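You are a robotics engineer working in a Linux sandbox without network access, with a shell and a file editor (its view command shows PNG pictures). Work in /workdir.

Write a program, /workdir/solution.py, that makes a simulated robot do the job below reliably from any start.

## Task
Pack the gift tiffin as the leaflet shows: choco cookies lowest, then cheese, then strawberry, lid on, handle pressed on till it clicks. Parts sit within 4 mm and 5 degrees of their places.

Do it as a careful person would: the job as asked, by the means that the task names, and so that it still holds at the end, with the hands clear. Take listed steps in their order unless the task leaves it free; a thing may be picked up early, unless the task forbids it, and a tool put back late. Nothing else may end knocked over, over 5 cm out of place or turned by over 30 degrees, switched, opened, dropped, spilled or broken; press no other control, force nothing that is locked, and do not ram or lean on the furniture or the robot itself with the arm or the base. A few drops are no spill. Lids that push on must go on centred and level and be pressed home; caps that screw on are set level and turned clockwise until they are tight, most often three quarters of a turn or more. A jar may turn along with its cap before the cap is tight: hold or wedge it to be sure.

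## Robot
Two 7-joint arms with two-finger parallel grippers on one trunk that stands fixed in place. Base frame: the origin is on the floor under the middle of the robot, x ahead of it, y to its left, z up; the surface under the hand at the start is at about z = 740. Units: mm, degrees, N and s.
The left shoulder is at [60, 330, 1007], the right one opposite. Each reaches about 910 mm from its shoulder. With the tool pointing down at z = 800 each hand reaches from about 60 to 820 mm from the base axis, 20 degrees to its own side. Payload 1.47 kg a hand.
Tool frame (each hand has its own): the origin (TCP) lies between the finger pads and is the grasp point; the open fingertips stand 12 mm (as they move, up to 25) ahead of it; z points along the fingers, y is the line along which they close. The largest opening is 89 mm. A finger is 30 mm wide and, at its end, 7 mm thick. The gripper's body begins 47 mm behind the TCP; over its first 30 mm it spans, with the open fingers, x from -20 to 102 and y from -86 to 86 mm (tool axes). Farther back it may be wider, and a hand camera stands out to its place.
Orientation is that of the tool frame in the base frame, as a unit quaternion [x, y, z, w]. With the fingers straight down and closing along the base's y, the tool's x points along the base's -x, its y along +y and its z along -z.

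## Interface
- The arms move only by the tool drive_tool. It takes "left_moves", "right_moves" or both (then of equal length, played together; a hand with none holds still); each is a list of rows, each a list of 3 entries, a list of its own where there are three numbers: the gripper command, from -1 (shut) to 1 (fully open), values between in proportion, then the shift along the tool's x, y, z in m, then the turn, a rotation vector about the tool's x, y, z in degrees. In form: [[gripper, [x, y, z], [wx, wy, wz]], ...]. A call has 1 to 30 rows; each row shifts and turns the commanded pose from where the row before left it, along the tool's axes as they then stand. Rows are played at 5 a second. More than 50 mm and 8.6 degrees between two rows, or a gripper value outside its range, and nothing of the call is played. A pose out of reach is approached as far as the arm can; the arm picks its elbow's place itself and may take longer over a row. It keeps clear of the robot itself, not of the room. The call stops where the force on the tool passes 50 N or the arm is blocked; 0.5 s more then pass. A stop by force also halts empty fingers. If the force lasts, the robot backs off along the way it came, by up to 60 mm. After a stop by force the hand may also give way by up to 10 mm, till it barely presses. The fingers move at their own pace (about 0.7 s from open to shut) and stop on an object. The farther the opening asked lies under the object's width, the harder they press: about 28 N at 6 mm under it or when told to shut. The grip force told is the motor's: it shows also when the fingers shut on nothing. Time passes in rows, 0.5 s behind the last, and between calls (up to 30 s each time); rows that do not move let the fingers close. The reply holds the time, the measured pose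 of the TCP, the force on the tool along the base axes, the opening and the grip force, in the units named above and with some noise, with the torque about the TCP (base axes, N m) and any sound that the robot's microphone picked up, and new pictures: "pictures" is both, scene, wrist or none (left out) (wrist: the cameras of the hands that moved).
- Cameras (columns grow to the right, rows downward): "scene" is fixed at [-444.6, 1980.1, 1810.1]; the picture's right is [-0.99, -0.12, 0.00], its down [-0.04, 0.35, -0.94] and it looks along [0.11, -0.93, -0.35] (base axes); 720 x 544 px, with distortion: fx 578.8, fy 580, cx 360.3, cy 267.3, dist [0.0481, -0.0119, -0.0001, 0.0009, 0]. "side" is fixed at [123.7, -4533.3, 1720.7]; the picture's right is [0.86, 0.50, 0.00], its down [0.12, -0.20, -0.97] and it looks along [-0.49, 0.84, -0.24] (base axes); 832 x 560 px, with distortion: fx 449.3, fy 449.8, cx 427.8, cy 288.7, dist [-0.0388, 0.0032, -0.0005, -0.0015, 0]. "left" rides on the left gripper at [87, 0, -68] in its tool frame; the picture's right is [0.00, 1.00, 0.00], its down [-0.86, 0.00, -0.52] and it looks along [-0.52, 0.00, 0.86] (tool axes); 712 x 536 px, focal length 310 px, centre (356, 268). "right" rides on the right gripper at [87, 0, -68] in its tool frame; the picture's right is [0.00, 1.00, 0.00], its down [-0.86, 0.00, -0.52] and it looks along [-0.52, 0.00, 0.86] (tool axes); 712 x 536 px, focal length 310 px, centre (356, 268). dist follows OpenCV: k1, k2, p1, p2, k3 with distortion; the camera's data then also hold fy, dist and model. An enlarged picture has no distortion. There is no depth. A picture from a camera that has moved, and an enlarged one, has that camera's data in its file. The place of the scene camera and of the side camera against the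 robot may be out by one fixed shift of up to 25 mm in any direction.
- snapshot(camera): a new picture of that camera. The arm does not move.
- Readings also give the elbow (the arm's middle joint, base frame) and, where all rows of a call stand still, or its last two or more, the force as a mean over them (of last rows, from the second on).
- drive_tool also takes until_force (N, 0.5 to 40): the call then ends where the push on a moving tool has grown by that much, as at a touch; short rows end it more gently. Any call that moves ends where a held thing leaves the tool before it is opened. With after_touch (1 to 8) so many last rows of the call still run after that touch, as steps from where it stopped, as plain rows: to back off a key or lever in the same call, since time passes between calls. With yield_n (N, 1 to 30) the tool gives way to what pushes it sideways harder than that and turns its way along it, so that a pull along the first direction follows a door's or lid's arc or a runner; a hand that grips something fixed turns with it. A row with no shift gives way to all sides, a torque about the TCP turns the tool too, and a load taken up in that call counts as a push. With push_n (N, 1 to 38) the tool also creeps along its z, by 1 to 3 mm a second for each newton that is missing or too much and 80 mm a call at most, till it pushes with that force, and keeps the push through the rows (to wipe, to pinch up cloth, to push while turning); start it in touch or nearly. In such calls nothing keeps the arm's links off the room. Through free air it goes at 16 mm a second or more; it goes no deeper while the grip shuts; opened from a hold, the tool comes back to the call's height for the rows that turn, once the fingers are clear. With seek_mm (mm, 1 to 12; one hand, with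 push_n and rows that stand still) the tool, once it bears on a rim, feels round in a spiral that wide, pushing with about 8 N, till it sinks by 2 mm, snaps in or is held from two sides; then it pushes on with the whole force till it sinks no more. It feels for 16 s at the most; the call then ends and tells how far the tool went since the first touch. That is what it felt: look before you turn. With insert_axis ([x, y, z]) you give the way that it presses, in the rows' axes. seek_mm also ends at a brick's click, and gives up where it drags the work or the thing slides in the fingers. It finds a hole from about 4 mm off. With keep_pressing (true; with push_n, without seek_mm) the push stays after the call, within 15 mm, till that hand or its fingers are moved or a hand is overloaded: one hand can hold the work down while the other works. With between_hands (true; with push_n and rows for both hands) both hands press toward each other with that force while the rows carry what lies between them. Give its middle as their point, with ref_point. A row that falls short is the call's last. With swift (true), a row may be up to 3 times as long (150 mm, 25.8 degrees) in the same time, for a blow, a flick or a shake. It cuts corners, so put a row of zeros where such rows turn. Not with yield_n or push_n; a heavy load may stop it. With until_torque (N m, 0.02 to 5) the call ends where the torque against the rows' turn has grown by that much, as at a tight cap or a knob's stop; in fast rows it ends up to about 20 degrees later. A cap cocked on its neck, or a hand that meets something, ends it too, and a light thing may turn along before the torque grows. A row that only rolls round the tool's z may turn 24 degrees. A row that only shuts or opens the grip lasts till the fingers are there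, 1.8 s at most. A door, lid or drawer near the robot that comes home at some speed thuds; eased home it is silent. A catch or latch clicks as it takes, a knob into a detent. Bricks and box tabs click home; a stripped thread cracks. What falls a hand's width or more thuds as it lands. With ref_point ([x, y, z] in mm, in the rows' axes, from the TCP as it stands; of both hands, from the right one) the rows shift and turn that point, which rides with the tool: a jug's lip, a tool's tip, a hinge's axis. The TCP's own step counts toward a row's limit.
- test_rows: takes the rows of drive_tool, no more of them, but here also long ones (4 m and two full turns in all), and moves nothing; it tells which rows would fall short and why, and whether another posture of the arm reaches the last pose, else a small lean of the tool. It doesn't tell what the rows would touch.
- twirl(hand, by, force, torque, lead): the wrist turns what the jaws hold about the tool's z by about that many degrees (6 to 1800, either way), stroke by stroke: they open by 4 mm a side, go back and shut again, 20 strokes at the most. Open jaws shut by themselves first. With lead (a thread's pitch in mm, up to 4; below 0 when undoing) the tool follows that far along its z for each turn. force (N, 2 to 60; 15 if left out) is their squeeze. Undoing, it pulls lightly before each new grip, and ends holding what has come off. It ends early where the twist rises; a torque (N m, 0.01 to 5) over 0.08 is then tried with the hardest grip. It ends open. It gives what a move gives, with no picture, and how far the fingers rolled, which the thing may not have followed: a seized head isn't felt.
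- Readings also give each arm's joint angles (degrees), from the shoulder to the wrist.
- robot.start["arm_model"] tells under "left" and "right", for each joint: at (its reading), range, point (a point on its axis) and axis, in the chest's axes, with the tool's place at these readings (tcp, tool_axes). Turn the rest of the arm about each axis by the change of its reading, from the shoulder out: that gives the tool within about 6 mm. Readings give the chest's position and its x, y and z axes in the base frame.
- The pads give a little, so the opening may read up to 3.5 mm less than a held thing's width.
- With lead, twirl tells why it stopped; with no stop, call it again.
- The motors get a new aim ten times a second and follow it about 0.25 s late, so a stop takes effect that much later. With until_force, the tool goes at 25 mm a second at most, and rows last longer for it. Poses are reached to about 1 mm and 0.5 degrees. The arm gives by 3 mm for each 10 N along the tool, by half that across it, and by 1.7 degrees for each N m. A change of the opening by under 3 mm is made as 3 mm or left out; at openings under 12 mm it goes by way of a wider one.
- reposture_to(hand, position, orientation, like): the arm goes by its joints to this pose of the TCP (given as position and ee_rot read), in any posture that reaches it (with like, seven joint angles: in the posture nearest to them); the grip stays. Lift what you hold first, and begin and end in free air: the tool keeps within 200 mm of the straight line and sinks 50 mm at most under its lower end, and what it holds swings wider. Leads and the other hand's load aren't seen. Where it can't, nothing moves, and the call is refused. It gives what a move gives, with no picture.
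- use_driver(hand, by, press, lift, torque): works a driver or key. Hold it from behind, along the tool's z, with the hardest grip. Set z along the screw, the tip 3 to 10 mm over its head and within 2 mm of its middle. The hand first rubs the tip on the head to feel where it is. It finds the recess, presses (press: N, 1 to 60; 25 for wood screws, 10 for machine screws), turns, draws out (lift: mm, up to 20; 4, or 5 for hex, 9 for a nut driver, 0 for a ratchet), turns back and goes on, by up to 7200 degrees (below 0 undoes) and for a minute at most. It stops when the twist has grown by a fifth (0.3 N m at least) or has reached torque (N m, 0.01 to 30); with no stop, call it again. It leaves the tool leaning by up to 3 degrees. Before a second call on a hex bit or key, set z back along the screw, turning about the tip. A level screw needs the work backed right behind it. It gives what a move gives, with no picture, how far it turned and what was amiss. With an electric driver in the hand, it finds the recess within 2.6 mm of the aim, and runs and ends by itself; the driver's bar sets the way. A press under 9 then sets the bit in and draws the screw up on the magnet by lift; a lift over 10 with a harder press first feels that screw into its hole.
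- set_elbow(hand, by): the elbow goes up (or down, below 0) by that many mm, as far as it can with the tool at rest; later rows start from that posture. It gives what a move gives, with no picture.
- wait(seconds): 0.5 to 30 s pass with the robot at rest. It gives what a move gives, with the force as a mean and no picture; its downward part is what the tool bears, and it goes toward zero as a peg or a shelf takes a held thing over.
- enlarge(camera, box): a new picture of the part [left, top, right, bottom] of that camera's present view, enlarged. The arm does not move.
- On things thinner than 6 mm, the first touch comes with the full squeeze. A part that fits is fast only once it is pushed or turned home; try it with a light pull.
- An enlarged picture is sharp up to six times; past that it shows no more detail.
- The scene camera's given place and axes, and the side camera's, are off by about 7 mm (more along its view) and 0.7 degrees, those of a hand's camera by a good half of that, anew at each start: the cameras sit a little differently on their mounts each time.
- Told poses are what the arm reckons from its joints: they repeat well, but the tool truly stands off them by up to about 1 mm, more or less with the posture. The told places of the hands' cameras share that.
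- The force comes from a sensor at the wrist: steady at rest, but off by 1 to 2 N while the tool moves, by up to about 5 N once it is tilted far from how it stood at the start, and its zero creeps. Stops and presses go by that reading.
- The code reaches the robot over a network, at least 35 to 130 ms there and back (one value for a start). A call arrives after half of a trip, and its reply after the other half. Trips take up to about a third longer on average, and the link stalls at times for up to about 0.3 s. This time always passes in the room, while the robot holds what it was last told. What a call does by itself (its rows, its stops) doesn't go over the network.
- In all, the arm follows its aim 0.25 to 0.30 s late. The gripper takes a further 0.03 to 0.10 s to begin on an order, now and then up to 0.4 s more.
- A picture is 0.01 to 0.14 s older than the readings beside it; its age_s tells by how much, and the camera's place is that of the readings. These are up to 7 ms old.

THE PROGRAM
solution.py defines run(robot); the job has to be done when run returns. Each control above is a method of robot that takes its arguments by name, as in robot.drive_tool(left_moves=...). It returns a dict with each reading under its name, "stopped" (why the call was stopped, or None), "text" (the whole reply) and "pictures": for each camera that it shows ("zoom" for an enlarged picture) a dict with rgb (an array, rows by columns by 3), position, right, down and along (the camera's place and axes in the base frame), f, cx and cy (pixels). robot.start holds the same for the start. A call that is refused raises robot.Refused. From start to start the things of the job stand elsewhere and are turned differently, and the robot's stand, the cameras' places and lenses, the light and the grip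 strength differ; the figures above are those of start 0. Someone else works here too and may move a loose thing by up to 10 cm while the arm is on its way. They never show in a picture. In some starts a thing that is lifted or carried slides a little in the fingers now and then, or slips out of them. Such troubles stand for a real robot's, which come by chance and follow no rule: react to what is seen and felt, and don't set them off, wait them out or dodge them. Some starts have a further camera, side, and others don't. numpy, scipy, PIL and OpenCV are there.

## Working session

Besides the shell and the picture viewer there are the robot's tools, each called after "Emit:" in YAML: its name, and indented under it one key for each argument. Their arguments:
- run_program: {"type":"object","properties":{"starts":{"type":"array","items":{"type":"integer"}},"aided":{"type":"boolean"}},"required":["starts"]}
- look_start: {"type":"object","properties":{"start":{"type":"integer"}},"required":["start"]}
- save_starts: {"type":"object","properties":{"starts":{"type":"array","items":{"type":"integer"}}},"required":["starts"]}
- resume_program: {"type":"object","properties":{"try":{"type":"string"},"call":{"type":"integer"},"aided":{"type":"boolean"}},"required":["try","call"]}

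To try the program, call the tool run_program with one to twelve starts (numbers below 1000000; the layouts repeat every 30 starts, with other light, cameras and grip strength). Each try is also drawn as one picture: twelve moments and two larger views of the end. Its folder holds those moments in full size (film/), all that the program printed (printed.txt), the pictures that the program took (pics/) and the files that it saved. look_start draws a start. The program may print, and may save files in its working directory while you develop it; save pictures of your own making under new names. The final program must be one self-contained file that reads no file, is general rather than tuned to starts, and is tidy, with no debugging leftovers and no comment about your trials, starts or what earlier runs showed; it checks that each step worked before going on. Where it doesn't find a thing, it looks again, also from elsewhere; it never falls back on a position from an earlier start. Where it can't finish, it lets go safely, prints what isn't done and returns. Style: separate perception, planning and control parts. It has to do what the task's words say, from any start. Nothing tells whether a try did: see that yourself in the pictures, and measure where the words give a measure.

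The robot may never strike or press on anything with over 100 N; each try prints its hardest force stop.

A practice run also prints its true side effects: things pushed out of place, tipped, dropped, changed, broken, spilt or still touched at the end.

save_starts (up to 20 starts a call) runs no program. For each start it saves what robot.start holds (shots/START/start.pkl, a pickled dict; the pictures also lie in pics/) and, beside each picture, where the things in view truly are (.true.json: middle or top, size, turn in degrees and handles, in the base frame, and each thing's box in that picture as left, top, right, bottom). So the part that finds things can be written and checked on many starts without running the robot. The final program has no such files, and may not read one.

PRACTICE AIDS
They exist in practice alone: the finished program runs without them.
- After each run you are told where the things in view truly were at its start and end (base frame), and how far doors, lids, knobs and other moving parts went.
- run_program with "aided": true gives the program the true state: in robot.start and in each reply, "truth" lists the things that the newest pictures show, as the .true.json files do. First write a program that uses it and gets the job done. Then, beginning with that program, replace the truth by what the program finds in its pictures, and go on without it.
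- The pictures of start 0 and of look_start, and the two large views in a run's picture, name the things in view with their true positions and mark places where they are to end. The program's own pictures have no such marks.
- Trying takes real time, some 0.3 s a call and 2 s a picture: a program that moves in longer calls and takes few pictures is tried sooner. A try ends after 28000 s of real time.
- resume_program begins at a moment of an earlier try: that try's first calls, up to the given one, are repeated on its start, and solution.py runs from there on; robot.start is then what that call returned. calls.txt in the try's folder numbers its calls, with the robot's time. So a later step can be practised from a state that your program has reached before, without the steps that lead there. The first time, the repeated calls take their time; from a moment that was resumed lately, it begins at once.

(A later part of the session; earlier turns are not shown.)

```bash
cd /workdir/dev; cat src/3_perception.py
```

```text
# ======================================================================================
# Perception
# ======================================================================================

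COLOUR_AXES = np.array([[1 / 3, 1 / 3, 1 / 3], [2, -2, 0], [0, 2, -2]], np.float32)
ON_LEVEL = (20, 20, 0, 0, 0, 20)    # leeway of a pose: shifts, then turns
ANYHOW = (10, 10, 10, 15, 15, 15)


class View:
    """A picture of a hand camera. mount is the camera's true pose against its told one."""

    def __init__(self, picture, hand, opening, mount, cast=0):
        self.hand, self.rgb = hand, picture['rgb']
        self.told = np.eye(4)
        self.told[:3] = np.array([picture[key] for key in ('right', 'down', 'along', 'position')]).T
        self.tool = self.told @ inverse(CAMERA_IN_TOOL)
        self.pose = self.told @ mount
        self.focal, self.middle = picture['f'], np.array([picture['cx'], picture['cy']]) - 0.5
        smooth = cv2.GaussianBlur(self.rgb.astype(np.float32), (0, 0), 0.7)
        self.colours = np.log(smooth + 12) @ COLOUR_AXES.T - np.float32(cast)
        self.open = np.pad(np.ones(np.subtract(self.rgb.shape[:2], 6), np.uint8), 3)
        self.hide_boxes(self.tool, [*finger_boxes(opening), PALM_BOX])

    @property
    def eye(self):
        return self.pose[:3, 3]

    def project(self, points):
        local = (points - self.eye) @ self.pose[:3, :3]
        return self.middle + self.focal * local[..., :2] / np.maximum(local[..., 2:], 5)

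    def hide(self, points):
        """Marks what lies behind a convex body as out of sight."""
        hull = cv2.convexHull(self.project(points).round().astype(np.int32))
        cv2.fillConvexPoly(self.open, hull, 0)
        cv2.polylines(self.open, [hull], True, 0, 6)

    def hide_boxes(self, pose, boxes):
        for box in boxes:
            self.hide(transform(pose, np.array(list(itertools.product(*box.T)))))

    def read(self, points):
        """The colours at a 2-d array of points, and whether these are in sight."""
        pixels = self.project(points).astype(np.float32)
        return (cv2.remap(self.colours, pixels, None, cv2.INTER_LINEAR, None, cv2.BORDER_REPLICATE),
                cv2.remap(self.open, pixels, None, cv2.INTER_NEAREST) > 0)

    def share_in_sight(self, points):
        return self.read(points[None])[1].mean()

    def worth(self, points):
        """How well points on the table are seen: best from close by and from straight above."""
        way = self.eye - points
        return (300 * way[..., 2] / (way ** 2).sum(axis=-1)) ** 2


# ---- Calibration ----------------------------------------------------------------------

def meeting_depths(baselines, first, second):
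    """How far along two unit rays they pass closest to each other."""
    cos = (first * second).sum(axis=1)
    a, b = (baselines * first).sum(axis=1), (baselines * second).sum(axis=1)
    return np.array([a - cos * b, cos * a - b]) / (1 - cos ** 2 + 1e-9)


def match_features(views):
    """Spots seen in two views: the two views' numbers and the two rays in camera axes."""
    sift, spots, matches = cv2.SIFT_create(1500, contrastThreshold=0.015), [], []
    for view in views:
        keys, looks = sift.detectAndCompute(cv2.cvtColor(view.rgb, cv2.COLOR_RGB2GRAY), view.open)
        pixels = cv2.KeyPoint_convert(keys) - 0.25 - view.middle
        spots.append((unit(np.c_[pixels, np.full(len(keys), view.focal)]), unit(np.sqrt(looks))))
    for i, j in itertools.combinations(range(len(views)), 2):
        likeness = spots[i][1] @ spots[j][1].T
        partner = likeness.argmax(axis=1)
        runner_up, best = np.sort(likeness, axis=1)[:, -2:].T
        first, second = spots[i][0], spots[j][0][partner]
        a, b = first @ views[i].pose[:3, :3].T, second @ views[j].pose[:3, :3].T
        baseline = views[j].eye - views[i].eye
        depths = meeting_depths(baseline, a, b)
        good = ((likeness.argmax(axis=0)[partner] == np.arange(len(partner)))
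                & (1 - best < 0.7 * (1 - runner_up))
                & (np.abs((unit(np.cross(baseline, a)) * b).sum(axis=1)) < 0.04)
                & (depths.min(axis=0) > 150) & (depths.max(axis=0) < 2000))
        matches += [(i, j, p, q) for p, q in zip(first[good], second[good])]
    if len(matches) < 100:
        raise Trouble('the hand cameras show too little to be calibrated')
    return [np.array(column) for column in zip(*matches)]


def calibrate(views):
    """The mount of each hand's camera that makes the views agree, and the spots they share."""
    i, j, first, second = match_features(views)
    hands = sorted({view.hand for view in views})
    leeway = np.array([(4, 4, 4, 0.4, 0.4, 0.4)] * len(hands)
                      + [(0.5, 0.5, 0.5, 0.05, 0.05, 0.05)] * len(views))

    def corrections(unknowns):
        return [make_pose(row[:3], row[3:]) for row in unknowns.reshape(-1, 6) * leeway]

    def rays(unknowns):
        fixes = corrections(unknowns)
        poses = np.array([view.told @ fixes[hands.index(view.hand)] @ own
                          for view, own in zip(views, fixes[len(hands):])])
        a = np.einsum('nij,nj->ni', poses[i, :3, :3], first)
        b = np.einsum('nij,nj->ni', poses[j, :3, :3], second)
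        baselines = poses[j, :3, 3] - poses[i, :3, 3]
        normal_a, normal_b = np.cross(baselines, a), np.cross(baselines, b)
        miss = (normal_a * b).sum(axis=1) / np.sqrt((normal_a ** 2 + normal_b ** 2).sum(axis=1))
        spots = poses[i, :3, 3] + a * meeting_depths(baselines, a, b)[0][:, None]
        return miss * views[0].focal, spots

    def residuals(unknowns, tolerance):
        miss = rays(unknowns)[0] / tolerance
        return np.r_[np.sign(miss) * np.sqrt(np.log1p(miss ** 2)) * tolerance / 0.4, unknowns]

    unknowns = np.zeros(leeway.size)
    for tolerance in (2.4, 0.6):
        unknowns = least_squares(residuals, unknowns, args=(tolerance,), max_nfev=15).x
    miss, spots = rays(unknowns)
    return dict(zip(hands, corrections(unknowns))), spots[np.abs(miss) < 0.8]


def colour_cast(views):
    """How a camera's colours are off, going by the table's."""
    grid = np.mgrid[250:650:10, -300:600:10, TABLE:TABLE + 1].T[0]
    hues = np.vstack([colours[in_sight] for colours, in_sight in (view.read(grid) for view in views)])
    return np.r_[0, np.clip(np.median(hues, axis=0)[1:] - TABLE_HUE, -0.25, 0.25)]


# ---- Fitting outlines -----------------------------------------------------------------

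@dataclass
class Fit:
    """A measured pose, with the shares of the main outline and of the details that showed."""
    pose: np.ndarray
    main: float
    details: float
    in_sight: float
    hue_error: float

    @property
    def score(self):
        return self.main + self.details

    @property
    def good(self):
        return (self.main > 0.42 and self.score > 1.05 and self.in_sight > 0.3
                and self.hue_error < 0.3)


def trace_edges(view, outline, reach):
    """Seeks the nearest strong edge within reach across each point of a placed outline."""
    sight = view.eye - outline[:, PLACE]
    across = unit(np.cross(outline[:, TANGENT], sight))
    points = outline[:, PLACE] + outline[:, BAR] * across
    grain = max(0.3, np.linalg.norm(sight, axis=1).mean() / view.focal)
    reach = max(reach, 1.5 * grain)
    steps = np.arange(-np.ceil(2 * reach / grain) - 2, np.ceil(2 * reach / grain) + 3) * grain / 2
    colours, in_sight = view.read(points[:, None] + steps[:, None] * across[:, None])
    slope = 8 * ndimage.gaussian_filter1d(colours, 1.5, axis=1, order=1)
    wanted = outline[:, COLOUR]
    strength = np.where(wanted.any(axis=1)[:, None], np.einsum('nsc,nc->ns', slope, wanted),
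                        np.linalg.norm(slope, axis=2))
    left, peak, right = strength[:, :-2], strength[:, 1:-1], strength[:, 2:]
    is_peak = (peak >= left) & (peak > right) & (peak > 0) & in_sight[:, 1:-1]
    merit = is_peak * np.sqrt(np.abs(peak)) * np.exp(-(steps[1:-1] / reach) ** 2)
    best = np.arange(len(points)), merit.argmax(axis=1)
    bend = np.maximum(2 * peak - left - right, 1e-6)
    offsets = steps[1:-1][best[1]] + np.clip(((right - left) / bend)[best], -1, 1) * grain / 4
    facing = (np.cross(across, outline[:, TANGENT]) * outline[:, OUTWARD]).sum(axis=1) > -0.65
    seen = in_sight[:, len(steps) // 2] & facing
    trust = seen * is_peak[best] * np.tanh(np.maximum(peak[best] - 0.02, 0) / 0.13)
    return points, across, offsets, trust, seen, np.full(len(points), grain)


def fit_shape(shape, views, guess, leeway=ON_LEVEL, axes=None, reach=6.0):
    """Pulls a shape from a guessed pose onto the edges in the views. leeway counts in axes."""
    axes = make_pose(guess[:3, 3]) if axes is None else axes
    held, leeway = inverse(axes) @ guess, np.maximum(leeway, 1e-3)
    change, pose = np.zeros(6), guess
    bare = ~np.concatenate([shape.hidden_from(transform(inverse(guess), view.eye)) for view in views])
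    for width in (reach, reach, reach / 2, 2, 1.2, 1.2):
        outline = placed(pose, shape.outline)
        traced = zip(*(trace_edges(view, outline, width) for view in views))
        points, across, offsets, trust, seen, grain = map(np.concatenate, traced)
        trust, seen = trust * bare, seen & bare
        levers, normals = transform(inverse(axes), points), across @ axes[:3, :3]
        effect = np.c_[normals, np.radians(np.cross(levers, normals))]
        step = np.zeros(6)
        for tolerance in (width, width / 2, width / 3):
            miss = (offsets - effect @ step) / np.maximum(tolerance, grain / 2)
            weighted = effect.T * trust / (1 + miss ** 2) ** 2 / (0.5 + grain ** 2)
            step = np.linalg.solve(weighted @ effect + np.diag(leeway ** -2.0),
                                   weighted @ offsets - change / leeway ** 2)
        change += step
        pose = axes @ make_pose(change[:3], change[3:]) @ held
    support = trust * np.exp(-((offsets - effect @ step) / (0.8 + 0.6 * grain)) ** 2)
    is_main = np.tile(np.arange(len(outline)) < len(shape.main), len(views))
    main, details = (support[part].sum() / max(seen[part].sum(), 8) for part in (is_main, ~is_main))
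    probes = [view.read(transform(pose, shape.main[None, :, PLACE] * (0.8, 0.8, 1))) for view in views]
    hues = np.vstack([colours[in_sight][:, 1:] for colours, in_sight in probes])
    hue_error = np.linalg.norm(np.median(hues, axis=0) - shape.hue) if len(hues) else np.inf
    return Fit(pose, main, details if seen[~is_main].sum() >= 8 else main, seen[is_main].mean(),
               hue_error)


def best_fit(shape, views, guesses, leeway=ON_LEVEL, axes=None, hops=0):
    """The best fit from several guesses and then from so many random hops around the best."""
    best = max((fit_shape(shape, views, guess, leeway, axes) for guess in guesses),
               key=lambda fit: fit.score)
    for number, hop in enumerate(np.random.default_rng(0).normal(size=(hops, 6))):
        hop *= np.multiply(leeway, 0.7 if number % 2 else 0.25)
        about = make_pose(best.pose[:3, 3]) if axes is None else axes
        guess = about @ make_pose(hop[:3], hop[3:]) @ inverse(about) @ best.pose
        best = max(best, fit_shape(shape, views, guess, leeway, axes), key=lambda fit: fit.score)
    return best


def trim_mount(mount, views):
    """Shifts a camera's mount so that the open finger pads show where they are."""
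    offsets = []
    for view in views:
        view.open[:] = 1
        fit = fit_shape(PAD_EDGES, [view], view.tool, np.repeat((0.5, 0.05), 3), view.tool, 2)
        offsets.append((inverse(view.tool) @ fit.pose)[:3, 3])
    return make_pose(-np.median(offsets, axis=0) @ CAMERA_IN_TOOL[:3, :3]) @ mount


# ---- Searching ------------------------------------------------------------------------

def edge_map(views, low, high, z, cell):
    """Colour slopes along x and along y on a level plane, as the views see it together."""
    grid = np.stack(np.meshgrid(*(np.arange(a, b, cell) for a, b in zip(low, high)), [z],
                                indexing='ij'), axis=-1)[:, :, 0]
    total, weights = 0, 0.02
    for view in views:
        colours, in_sight = view.read(grid)
        slopes = np.array(np.gradient(colours, axis=(0, 1)))
        size = np.sqrt((slopes ** 2).sum(axis=(0, 3)))
        weight = in_sight * view.worth(grid)
        total, weights = total + slopes * (weight / (size + 0.04))[..., None], weights + weight
    return (total / weights[..., None]).astype(np.float32)


def spot_shape(shape, views, low, high, levels, count):
    """The likeliest poses of a shape that rests at one of the levels, within a rectangle."""
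    lying = placed(shape.resting, shape.main)
    cell = 1.5 if shape.hue == TIN.hue else 2.5
    half = int((np.linalg.norm(lying[:, :2], axis=1).max() + 10) / cell)
    scores, stances, poses = [], [], []
    for level in levels:
        slopes = edge_map(views, np.subtract(low, half * cell), np.add(high, half * cell),
                          level + lying[0, 2], cell)
        for yaw in shape.main_yaws:
            outline = placed(spin(yaw * Z), lying)
            across = np.cross(outline[:, TANGENT], Z)[:, :2]
            rows, columns = ((outline[:, :2] + outline[:, BAR] * across) / cell + half + 0.5).T.astype(int)
            pattern = np.zeros((2, 2 * half + 1, 2 * half + 1, 3), np.float32)
            pattern[:, rows, columns] = across.T[..., None] * outline[:, COLOUR]
            scores.append(sum(cv2.matchTemplate(*two, cv2.TM_CCORR) for two in zip(slopes, pattern)))
            stances.append(make_pose((*low, level), yaw * Z) @ shape.resting)
    score, stance = np.max(scores, axis=0), np.argmax(scores, axis=0)
    for _ in range(count):
        row, column = map(int, np.unravel_index(score.argmax(), score.shape))
        poses.append(shift(cell * row, cell * column) @ stances[stance[row, column]])
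        cv2.circle(score, (column, row), int(45 / cell), -1e3, -1)
    return poses


def best_views(views, points, count=3):
    merits = [view.share_in_sight(points) ** 3 * view.worth(points.mean(axis=0)) for view in views]
    return [views[k] for k in np.argsort(merits)[::-1][:count] if merits[k] >= 0.15 * max(merits)]


def find_shape(shape, views, low, high, count):
    """Good fits of a shape within a rectangle, the best first."""
    fits, levels = [], (TABLE, TABLE + 8, TABLE + 16) if shape is HANDLE else (TABLE,)
    for guess in spot_shape(shape, views, low, high, levels, count):
        chosen = best_views(views, transform(guess, shape.points))
        rough = fit_shape(shape, chosen, guess)
        if rough.main < 0.25 or rough.hue_error > 0.4:
            continue
        middle = make_pose(guess[:3, 3])
        guesses = [middle @ spin(yaw * Z) @ inverse(middle) @ guess for yaw in shape.detail_yaws]
        if shape is HANDLE:
            guesses = [guess @ make_pose(slide * X, (a, 0, b)) for guess, slide, a, b
                       in itertools.product(guesses, (-9, 0, 9), (-8, 8), (-8, 8))]
            fits.append(best_fit(shape, chosen, guesses, ANYHOW, hops=20))
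        else:
            fits.append(best_fit(shape, chosen, guesses))
    return sorted((fit for fit in fits if fit.good), key=lambda fit: -fit.score)


def find_leaflet(spots):
    """Points all over the leaflet, from the spots that lie on a board which leans back."""
    lean, width, height = 0.58, 430, 265
    spots = spots[(spots[:, 2] > TABLE + 30) & (spots[:, 2] < TABLE + height) & (spots[:, 0] > 400)]
    best = np.zeros((0, 2)), 0
    for yaw in np.arange(-45, 45, 0.5):
        local = (spots - TABLE * Z) @ rotation(yaw * Z)
        foot = local[:, 0] - lean * local[:, 2]
        counts, limits = np.histogram(foot, np.arange(300, 1200, 4))
        on_board = np.abs(foot - limits[counts.argmax()] - 2) < 4
        if on_board.sum() > len(best[0]):
            best = np.c_[foot, local[:, 1]][on_board], yaw
    if len(best[0]) < 30:
        return np.zeros((0, 3))
    foot, (right, left) = best[0][:, 0].mean(), np.percentile(best[0][:, 1], (1, 99))
    y, z = np.mgrid[min(right, left - width + 20):max(left, right + width - 20):10, 0:height + 6:10]
    board = np.c_[foot + lean * z.ravel(), y.ravel(), z.ravel()]
    return transform(make_pose(TABLE * Z, best[1] * Z), board)


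def measure_held(shape, views, expected):
    """The fit of a part in the fingers of the first view's hand, with its pose in that tool."""
    leeway = np.array({TIN: (0.3, 0, 5, 0.1, 8, 3), LID: (5, 0, 4, 0.1, 8, 0),
                       HANDLE: (6, 0.1, 5, 6, 8, 0.3)}.get(shape, (5, 0, 4, 0, 0, 0)))
    if shape in COOKIES.values():
        shape = replace(shape, main=colourless(shape.main))
    elif len(views) > 1:
        shape = Shape(colourless(shape.outline), shape.hue, core=shape.core)
    tool = views[0].tool
    pads = tool @ shift(y=expected[1, 3], z=14)
    unmoved = fit_shape(shape, views, tool @ expected, leeway / 4, pads, 2)
    slid = best_fit(shape, views, [tool @ expected], leeway, pads, hops=30)
    fit = slid if slid.main > 0.55 and slid.score > unmoved.score + 0.1 else unmoved
    fit.pose = inverse(tool) @ fit.pose
    return fit


def came_along(shape, view, held, left_at):
    """Whether a part shows in the fingers rather than where they were to leave it."""
    along, behind = (fit_shape(shape, [view], pose, (1, 1, 1, 0, 0, 0), reach=2)
                     for pose in (view.tool @ held, left_at))
    return along.score > max(behind.score, 1.0)


def measure_rods(shape, view, pose):
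    """The frame's own pose, from that of the tin or lid on top, which has some play on it."""
    bars = shape.details[shape.details[:, BAR][:, 0] > 0]
    return fit_shape(Shape(bars, shape.hue, core=shape.core), [view], pose,
                     (1, 1, 0, 0, 0, 1), reach=2)


def anchor(view, carrier):
    """Shifts a far view so that it shows the carrier's rods where they stand."""
    fit = max((measure_rods(carrier.shape, view, shift(*side * view.pose[:2, 0]) @ carrier.pose)
               for side in (-3, -1.5, 0, 1.5, 3)), key=lambda fit: fit.score)
    if fit.main > 0.4:
        view.pose = make_pose(carrier.place - fit.pose[:3, 3]) @ view.pose


# ---- What stands where ----------------------------------------------------------------

WORK_AREA = (150, -520), (860, 880)
STRAY = 130


@dataclass(eq=False)
class Thing:
    name: str
    shape: Shape
    pose: np.ndarray = None
    sure: bool = True
    pressed: bool = False

    @property
    def place(self):
        return self.pose[:3, 3]

    @property
    def points(self):
        return transform(self.pose, self.shape.points)


class Scene:
    """The things on the table. The carrier is known by whatever is uppermost on it."""

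    def __init__(self):
        self.carrier = Thing('carrier', FRAME, sure=False)
        self.tins = [Thing('tin', TIN) for _ in COOKIES]
        self.cookies = [Thing(f'{name} cookies', shape) for name, shape in COOKIES.items()]
        self.lid, self.handle = Thing('lid', LID), Thing('handle', HANDLE)
        self.rest = Thing('handle rest', REST)
        self.on_table = [self.carrier, *self.tins, *self.cookies, self.lid, self.handle, self.rest]
        self.leaflet = np.zeros((0, 3))
        self.table = None    # two corners of the part of its top that things were seen to stand on
        self.tins_packed = 0

    def seat_of(self, part):
        """The pose in which a part ends on the carrier as it stands."""
        top_tin = tin_level(self.tins_packed - 1)
        height = {TIN: top_tin + TIN_PITCH, LID: top_tin + TIN_HEIGHT - LID_PLUG,
                  HANDLE: ROD_TOP - SOCKET_DEPTH + HANDLE_LEG}.get(part.shape, top_tin + TIN_FLOOR)
        return make_pose((*self.carrier.place[:2], TABLE + height), heading(self.carrier.pose[:, 0]) * Z)

    def note_packed(self, part):
        self.on_table.remove(part)
        if part.shape is TIN:
            self.carrier.shape = STACKS[self.tins_packed]
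            self.tins_packed += 1
        elif part.shape is LID:
            self.carrier.shape = LIDDED_STACK

    def known(self):
        return [thing for thing in self.on_table if thing.pose is not None]

    def obstacles(self, but=None):
        return np.vstack([self.leaflet, transform(self.carrier.pose, RODS),
                          *(thing.points for thing in self.known() if thing is not but)])

    def locate(self, thing, views, anywhere=False):
        """Seeks a thing around its last place, or anywhere; tells whether it was found."""
        low, high = WORK_AREA if anywhere else (thing.place[:2] - STRAY, thing.place[:2] + STRAY)
        alike = [other.place[:2] for other in self.known()
                 if other is not thing and other.shape.hue == thing.shape.hue]
        for fit in find_shape(thing.shape, views, low, high, 2 + len(alike)):
            if all(np.linalg.norm(fit.pose[:2, 3] - place) > 70 for place in alike):
                thing.pose = fit.pose
                return True
        return False

    def follow(self, thing, views):
        """Measures a thing anew, also if it has been moved; tells whether it was seen."""
        leeway = (10, 10, 1, 1, 1, 10) if thing.shape is HANDLE else ON_LEVEL
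        fit = fit_shape(thing.shape, views, thing.pose, leeway)
        if fit.good and fit.score > 1.3 and fit.details > 0.55:
            thing.pose = fit.pose
            return True
        return self.locate(thing, views)

    def refresh(self, views, but=None):
        """Notices things in plain sight that no longer stand where they did."""
        for thing in self.known():
            plain = [view for view in views
                     if view.share_in_sight(thing.points) > 0.9 and view.worth(thing.place) > 0.2]
            if plain and thing is not but:
                fit = fit_shape(thing.shape, plain, thing.pose)
                if (not fit.good or distance(fit.pose, thing.pose) > 5) and self.locate(thing, plain):
                    thing.sure = thing not in (self.carrier, self.handle)
```

```bash
cd /workdir/dev; cat src/4_planning.py src/5_control.py
```

```text
# ======================================================================================
# Planning
# ======================================================================================

HANDS = ('left', 'right')
SHOULDERS = {'left': np.array([60.0, 330, 1007]), 'right': np.array([60.0, -330, 1007])}
ARM_BASES = np.vstack([arc(70, (*shoulder[:2], 1070), step=10)[:, PLACE]
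                       for shoulder in SHOULDERS.values()])
WRIST_BEHIND, WRIST_ASIDE, WRIST_RANGE, ROLL_RANGE = 247, 76, (115, 638), 155
FINGERS_DOWN = spin(180 * X)


def other_hand(hand):
    return HANDS[1 - HANDS.index(hand)]


def hand_pose(place, yaw, lean=(0, 0, 0)):
    """Fingers down with the camera standing out toward yaw, then leant by a turn."""
    return make_pose(place, lean) @ spin(yaw * Z) @ FINGERS_DOWN


def yaw_and_lean(pose):
    lean = turn_between(-Z, pose[:3, 2])
    return heading(rotation(-lean) @ pose[:3, 0]), lean


def wrist_roll(hand, pose):
    return wrap(yaw_and_lean(pose)[0] - heading(pose[:3, 3] - SHOULDERS[hand]))


def stretch(hand, pose):
    """The distance from the shoulder to the wrist."""
    x, y, z = transform(inverse(pose), SHOULDERS[hand])
    return np.hypot(np.hypot(x, y) - WRIST_ASIDE, z + WRIST_BEHIND)


def in_reach(hand, pose):
    return (pose[2, 2] < -0.75 and abs(wrist_roll(hand, pose)) < ROLL_RANGE
            and WRIST_RANGE[0] < stretch(hand, pose)
            and stretch(hand, shift(z=70) @ pose) < WRIST_RANGE[1])


def drawn_in(hand, pose):
    """A pose in free air, moved toward the shoulder as far as it takes to reach it."""
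    inward = unit((SHOULDERS[hand] - pose[:3, 3]) * (1, 1, 0))
    for _ in range(100):
        if stretch(hand, pose) > WRIST_RANGE[1] - 8:
            pose = make_pose(4 * inward) @ pose
    return pose


def at_height(pose, z):
    return shift(z=z - pose[2, 3]) @ pose


def clearance(pose, opening, obstacles):
    """The room between the obstacles and the hand on its way along its fingers to a pose."""
    local = transform(inverse(pose), obstacles)
    local = local[np.abs(local[:, :2]).max(axis=1) < 170, None]
    low, high = np.vstack([finger_boxes(opening), BODY_BOXES]).transpose(1, 0, 2)
    return np.maximum(low - 1000 * Z - local, local - high).max(axis=2).min(initial=50)


SURVEY = [
    {'left': hand_pose((430, 450, 1100), -90), 'right': hand_pose((430, -60, 1100), 100)},
    {'left': hand_pose((540, 450, 1100), 0, -28 * Y), 'right': hand_pose((540, -50, 1100), 0, -28 * Y)},
    {'left': hand_pose((430, 400, 1100), 90), 'right': hand_pose((430, -170, 1100), -90)},
    {'left': hand_pose((480, 380, 1070), 0, -30 * X), 'right': hand_pose((480, -230, 1070), 0, 30 * X)},
    {'left': hand_pose((400, 330, 1080), 0), 'right': hand_pose((400, -150, 1080), 0)}]
PARKED = {'left': hand_pose((380, 560, 1100), 35), 'right': hand_pose((400, -540, 1080), -90, 45 * X)}
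LOOKOUTS = [(430, 250), (430, -200), (430, 620), (620, 330), (620, -150), (300, 50)]
HANDOVER = make_pose((440, -90, 1010), -22 * Z)
GRIP_END = 29


def lookout(hand, place):
    """A pose from which the camera looks straight down on the table around a place."""
    yaw = heading(np.subtract(place[:2], SHOULDERS[hand][:2]))
    camera = make_pose((max(place[0], 380), place[1], 1150), (yaw - 90) * Z) @ FINGERS_DOWN
    return drawn_in(hand, camera @ inverse(CAMERA_IN_TOOL))


def viewpoint(hand, yaw, carrier, load):
    """A pose from which the camera looks down on the carrier, past the load and beside the rods."""
    middle = hand_pose((*carrier.place[:2], 1030 + 0.2 * carrier.shape.main[0, 2]), yaw)
    side = 1 if len(load) and load[:, 1].mean() > 0 else -1
    return drawn_in(hand, middle @ shift(x=-42, y=50 * side))


def watch_post(carrier):
    """A pose of the right hand from which it sees the carrier from the side."""
    x, y = carrier.place[:2]
    return hand_pose(((x + 400) / 2, np.clip(y - 360, -540, 0), 1080), -90, 45 * X)


def broadside(pose, scene):
    """The left hand's pose over the carrier, turned till the watch post sees the handle's side."""
    about = make_pose(scene.carrier.place)
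    sight = unit((about - watch_post(scene.carrier))[:2, 3])
    for turn in sorted(range(-90, 91, 5), key=abs):
        turned = about @ spin(turn * Z) @ inverse(about) @ pose
        if (abs(turned[:2, 0] @ sight) < 0.82 and in_reach('left', at_height(turned, 930))
                and clearance(turned, FULL_OPENING, scene.leaflet) > 10):
            return turned
    return pose


@dataclass
class Grip:
    """Openings: for coming down on a part, as asked to hold it, as read then, to let it go."""
    ready: float
    hold: float
    width: tuple
    release: float


def grip_for(shape):
    grips = {TIN: Grip(26, 0, (2, 9), 16), LID: Grip(44, 0, (16, 25), 34),
             HANDLE: Grip(30, 0, (9, 22), 30)}
    return grips.get(shape, Grip(70, COOKIE_WIDTH - 3.5, (50.8, 57), COOKIE_WIDTH + 1.3))


def handle_grasp(handle, along, roll, depth):
    """A grasp of the handle's grip. At roll 0 the fingers point the way of the legs."""
    return handle @ make_pose(along * X, roll * X) @ shift(z=fingertip(18) - depth) @ FINGERS_DOWN


def wall_grasps(tin, turns):
    """Grasps of a tin's wall, at turns from the middle between its ears."""
    wall = shift(y=TIN_WALL, z=TIN_HEIGHT - 27 + fingertip(5))
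    return [tin @ spin((side + turn) * Z) @ wall @ spin(flip * Z) @ FINGERS_DOWN
            for side, flip, turn in itertools.product((0, 180), (0, 180), turns)]


def grasps(thing, for_handover=False):
    """The poses in which a hand could take a thing up, in groups from best to makeshift."""
    if thing.shape is TIN:
        return [wall_grasps(thing.pose, [0]), wall_grasps(thing.pose, range(-50, 51, 20))]
    if thing.shape is HANDLE:
        ends, anywhere, sockets = [], [], []
        for handle in (thing.pose, thing.pose @ spin(180 * Z)):
            roll = np.degrees(np.arctan2(-handle[2, 1], handle[2, 2]))
            ends += [handle_grasp(handle, along, roll, 5.5) for along in (-GRIP_END, GRIP_END)]
            anywhere += [handle_grasp(handle, along, roll, 5.5) for along in range(-36, 37, 9)]
            socket = handle @ make_pose((ROD_OFFSET, 0, 11 - HANDLE_LEG), np.copysign(90, roll) * X)
            sockets += [socket @ hand_pose((fingertip(12) - 2) * Z, yaw) for yaw in (90, 270)]
        return [ends] if for_handover else [anywhere, sockets]
    height = 17.5 + fingertip(20) if thing.shape is LID else 7 + fingertip(COOKIE_WIDTH)
    return [[thing.pose @ hand_pose(height * Z, yaw) for yaw in range(0, 360, 10)]]


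def choose(hand, poses, opening, obstacles, least=2.0):
    """Of the poses within reach, the one with the most room and the least wrist roll."""
    obstacles, rated = np.vstack([obstacles, ARM_BASES]), []
    for pose in poses:
        room = clearance(pose, opening, obstacles) if in_reach(hand, pose) else -np.inf
        if room >= least:
            rated.append((min(room, 25) - 4 * (wrist_roll(hand, pose) / 100) ** 2, pose))
    return max(rated, key=lambda pair: pair[0])[1] if rated else None


def choose_grasp(hand, thing, scene, for_handover=False):
    for poses in grasps(thing, for_handover):
        grasp = choose(hand, poses, grip_for(thing.shape).ready, scene.obstacles(but=thing))
        if grasp is not None:
            return grasp
    return None


def seatings(part, held, scene):
    """The poses of the hand that bring a part, held so, to its seat."""
    if part.shape in COOKIES.values():    # the fingers have to stay upright to fit into the tin
        x, _, z = transform(held, COOKIE_HEIGHT / 2 * Z)
        held = shift(np.clip(x, -4, 4), 0, z + COOKIE_HEIGHT / 2) @ FINGERS_DOWN
    yaws = range(0, 360, 180 if part.shape in (TIN, HANDLE) else 3)
    return [scene.seat_of(part) @ spin(yaw * Z) @ inverse(held) for yaw in yaws]


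def choose_seating(hand, part, held, scene):
    poses = [pose for pose in seatings(part, held, scene) if in_reach(hand, at_height(pose, 930))]
    return choose(hand, poses, grip_for(part.shape).release, scene.obstacles(but=scene.carrier), 6)


def choose_touch(part, scene):
    """The pose in which the left hand's shut fingers just meet the top of a part."""
    top = {LID: LID_HEIGHT, HANDLE: GRIP_RADIUS}.get(part.shape, COOKIE_TOP)
    turns = range(0, 360, 180 if part.shape is HANDLE else 5)
    poses = [hand_pose(part.place + (top + fingertip(0)) * Z, heading(part.pose[:, 0]) + turn)
             for turn in turns]
    pose = choose('left', poses, 0, scene.obstacles(but=part))
    if pose is None:
        raise Trouble(f'the top of the {part.name} was out of reach')
    return pose


def is_seated(part, scene, slack=3.8):
    error = inverse(scene.seat_of(part)) @ part.pose
    yaw = wrap(2 * heading(error[:, 0])) / 2 if part.shape in (TIN, HANDLE) else 0
    return np.linalg.norm(error[:3, 3]) < slack and np.hypot(tilt_of(error), yaw) < 1.2 * slack


def nearest_turned(poses, reference):
    return max(poses, key=lambda pose: np.trace(pose[:3, :3].T @ reference[:3, :3]))


def choose_laydown(hand, part, held, scene, taker):
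    """The pose in which to set a part down on a free spot where the taker can grasp it."""
    obstacles = scene.obstacles()
    spots = np.mgrid[280:681:20, -400:701:20].reshape(2, -1).T
    spans = np.array([np.linalg.norm(spots - SHOULDERS[name][:2], axis=1) for name in (hand, taker)])
    spots = spots[(spans.max(axis=0) < 630) & (spans.min(axis=0) > 270)]
    room = np.array([np.linalg.norm(obstacles[:, :2] - spot, axis=1).min() for spot in spots])
    room = np.c_[room, spots - scene.table[0], scene.table[1] - spots].min(axis=1)
    merit = np.minimum(room, 130) - 0.02 * np.linalg.norm(spots - (450, 0), axis=1)
    resting = part.shape.resting
    if (resting @ inverse(held))[2, 2] > 0:
        resting = resting @ spin(180 * Z)
    footprint = transform(resting, part.shape.points)[:, :2]
    middle = (footprint.min(axis=0) + footprint.max(axis=0)) / 2
    for k in np.argsort(-merit)[:40]:
        if room[k] < np.linalg.norm(footprint - middle, axis=1).max() + 8:
            continue
        lying = [make_pose((*spots[k], TABLE), yaw * Z) @ shift(*-middle) @ resting
                 for yaw in range(0, 360, 20)]
        best = choose(hand, [pose @ inverse(held) for pose in lying], grip_for(part.shape).ready,
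                      obstacles, 8)
        if best is not None:
            after = Thing(part.name, part.shape, best @ held)
            if choose_grasp(taker, after, scene, part.shape is HANDLE) is not None:
                return best
    raise Trouble(f'there is no free spot for the {part.name}')


def suits_handover(held):
    """Whether the handle is held at an end of its grip, so that a second hand has room."""
    return abs(held[0, 0]) > 0.9 and abs(inverse(held)[0, 3]) > GRIP_END - 12


def plan_handover(held):
    """Poses of the right hand, which holds the handle from its side, and of the taking left."""
    if held[2, 1] < 0:
        held = held @ spin(180 * Z)
    giver = inverse(held) @ shift(z=20)
    roll = np.degrees(np.arctan2(giver[1, 2], -giver[2, 2]))
    taker_roll = min(0.0, roll - 88)
    handle = HANDOVER @ spin(-(0.62 * roll + 0.38 * taker_roll) * X)
    along = giver[0, 3] - 39 * np.sign(giver[0, 3])
    return handle @ inverse(held), handle_grasp(handle, along, taker_roll, 11)


def travel_height(pose, load):
    """The height of the TCP at which the hand and its load pass over all that is on the table."""
    if not len(load):
        return TABLE + ROD_TOP + 84
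    return TABLE + ROD_TOP + 22 - (np.vstack([load, 25 * Z]) @ pose[2, :3]).min()


def track(hand, start, goal, roll, step):
    """Poses from start to goal along which the wrist rolls on from roll without passing its end."""
    (_, lean), (_, goal_lean) = yaw_and_lean(start), yaw_and_lean(goal)
    roll += wrap(wrist_roll(hand, start) - roll)
    goal_roll = wrist_roll(hand, goal)
    if abs(wrap(goal_roll - roll)) < 15:
        goal_roll = roll + wrap(goal_roll - roll)
    first, last = np.r_[start[:3, 3], lean, roll], np.r_[goal[:3, 3], goal_lean, goal_roll]
    for count in itertools.count(max(1, int(np.ceil(distance(start, goal) / step)))):
        poses = [hand_pose(row[:3], heading(row[:3] - SHOULDERS[hand]) + row[6], row[3:6])
                 for row in np.linspace(first, last, count + 1)]
        if all(np.linalg.norm(turn_of(inverse(a) @ b)) < 8.4 for a, b in itertools.pairwise(poses)):
            return poses[1:], goal_roll


# ======================================================================================
# Control
# ======================================================================================

class Rig:
    """The two arms with their grippers and cameras."""

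    def __init__(self, robot):
        self.robot, self.reading = robot, robot.start
        self.aim = {hand: self.pose(hand) for hand in HANDS}
        self.asked = dict.fromkeys(HANDS, FULL_OPENING)
        self.mounts = dict.fromkeys(HANDS, np.eye(4))
        self.casts = dict.fromkeys(HANDS, 0)
        self.clicks = 0

    def pose(self, hand):
        turn = Rotation.from_quat(self.reading[f'{hand}_ee_rot']).as_rotvec(degrees=True)
        return make_pose(self.reading[f'{hand}_position'], turn)

    def opening(self, hand):
        return self.reading[f'{hand}_grip_width']

    def force(self, hand):
        return np.array(self.reading[f'{hand}_wrist_force'])

    def call(self, control, **arguments):
        try:
            return getattr(self.robot, control)(**arguments)
        except self.robot.Refused as refusal:
            raise Trouble(f'the robot refused a call: {refusal}') from refusal

    def act(self, control, **arguments):
        self.reading = self.call(control, **arguments)
        for line in self.reading['text'].splitlines():
            if line.startswith('heard'):
                self.clicks += line.count('snap') + line.count('click')

    def play(self, tracks, **options):
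        """Drives the hands through poses, one for each row. Tells whether a touch ended it."""
        length = max(map(len, tracks.values()))
        for begin in range(0, length, 30):
            rows = {}
            for hand, poses in tracks.items():
                poses = (poses + poses[-1:] * length)[begin:min(begin + 30, length)]
                steps = [inverse(a) @ b for a, b in itertools.pairwise([self.aim[hand], *poses])]
                order = float(2 * self.asked[hand] / FULL_OPENING - 1)
                rows[f'{hand}_moves'] = [[order, (step[:3, 3] / 1000).round(6).tolist(),
                                          turn_of(step).round(4).tolist()] for step in steps]
                self.aim[hand] = poses[-1]
            self.act('drive_tool', **rows, **options)
            stopped = self.reading['stopped']
            errors = {hand: inverse(self.aim[hand]) @ self.pose(hand) for hand in tracks}
            short = any(np.linalg.norm(error[:3, 3]) > 12 + abs(self.force(hand)[2])
                        or np.linalg.norm(turn_of(error)) > 5 for hand, error in errors.items())
            for hand, error in errors.items():
                share = 1.0 if stopped or short else 0.0 if options else 0.3
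                self.aim[hand] = self.aim[hand] @ make_pose(share * error[:3, 3], share * turn_of(error))
            if stopped and 'as much as was asked' in stopped:
                return True
            if stopped or short:
                raise Trouble(stopped or 'an arm fell short of its goal')
        return False

    def glide(self, routes, step=40.0, **options):
        """Moves hands through their lists of waypoints and lets them come to rest."""
        tracks = {}
        for hand, waypoints in routes.items():
            roll = self.reading[f'{hand}_joint angles'][6] * (1 if hand == 'left' else -1)
            tracks[hand] = []
            for start, goal in itertools.pairwise([self.aim[hand], *waypoints]):
                poses, roll = track(hand, start, goal, roll, step)
                tracks[hand] += poses
            tracks[hand] += tracks[hand][-1:] * 2
        return self.play(tracks, **options)

    def feel(self, hand, *waypoints, force=5.0, step=5.0):
        """Moves a hand slowly and stops at a touch; tells whether there was one."""
        return self.glide({hand: waypoints}, step, until_force=force)

    def grip(self, hand, opening):
        before, self.asked[hand] = self.opening(hand), opening
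        for _ in range(3):
            self.play({hand: [self.aim[hand]] * 4})
            if abs(self.opening(hand) - before) > 1:
                break

    def press(self, hand, force):
        """Pushes down from a touch, bit by bit, up to a force or a click, and eases off again."""
        clicks, touch = self.clicks, self.pose(hand)
        for _ in range(24):
            sideways, missing = self.force(hand)[:2], force - self.force(hand)[2]
            if missing < 1.5 or self.clicks > clicks or distance(self.pose(hand), touch) > 9:
                break
            goal = shift(*0.4 * sideways, -np.clip(0.35 * missing, 0.6, 2)) @ self.aim[hand]
            self.play({hand: [goal] * 3}, until_force=20)
        self.glide({hand: [self.pose(hand)]}, 3)

    def raise_elbow(self, hand):
        """Brings the elbow back up where it has swung out to a side."""
        arm = transform(self.pose(hand), -WRIST_BEHIND * Z) - SHOULDERS[hand]
        elbow = self.reading[f'{hand}_elbow'] - SHOULDERS[hand]
        if abs(elbow @ unit(np.cross(arm, Z))) > 150:
            self.act('set_elbow', hand=hand, by=60)

    def picture(self, hand):
        return self.call('snapshot', camera=hand)['pictures'][hand]

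    def view(self, picture, hand):
        return View(picture, hand, self.opening(hand), self.mounts[hand], self.casts[hand])

    def look(self, hand, at=None):
        """A view from a hand's camera: the whole picture, or enlarged around some points."""
        if at is None:
            picture = self.picture(hand)
        else:
            whole = self.robot.start['pictures'][hand]
            size = np.array(whole['rgb'].shape[1::-1])
            local = transform(inverse(self.pose(hand) @ CAMERA_IN_TOOL @ self.mounts[hand]), at)
            pixels = size / 2 + whole['f'] * local[:, :2] / local[:, 2:]
            half = size / 2 * np.clip(1.25 * (np.ptp(pixels, axis=0) / size).max(), 0.17, 0.9)
            middle = np.clip((pixels.min(axis=0) + pixels.max(axis=0)) / 2, half, size - half)
            box = np.r_[middle - half, middle + half].astype(int).tolist()
            picture = self.call('enlarge', camera=hand, box=box)['pictures']['zoom']
        return self.view(picture, hand)
```

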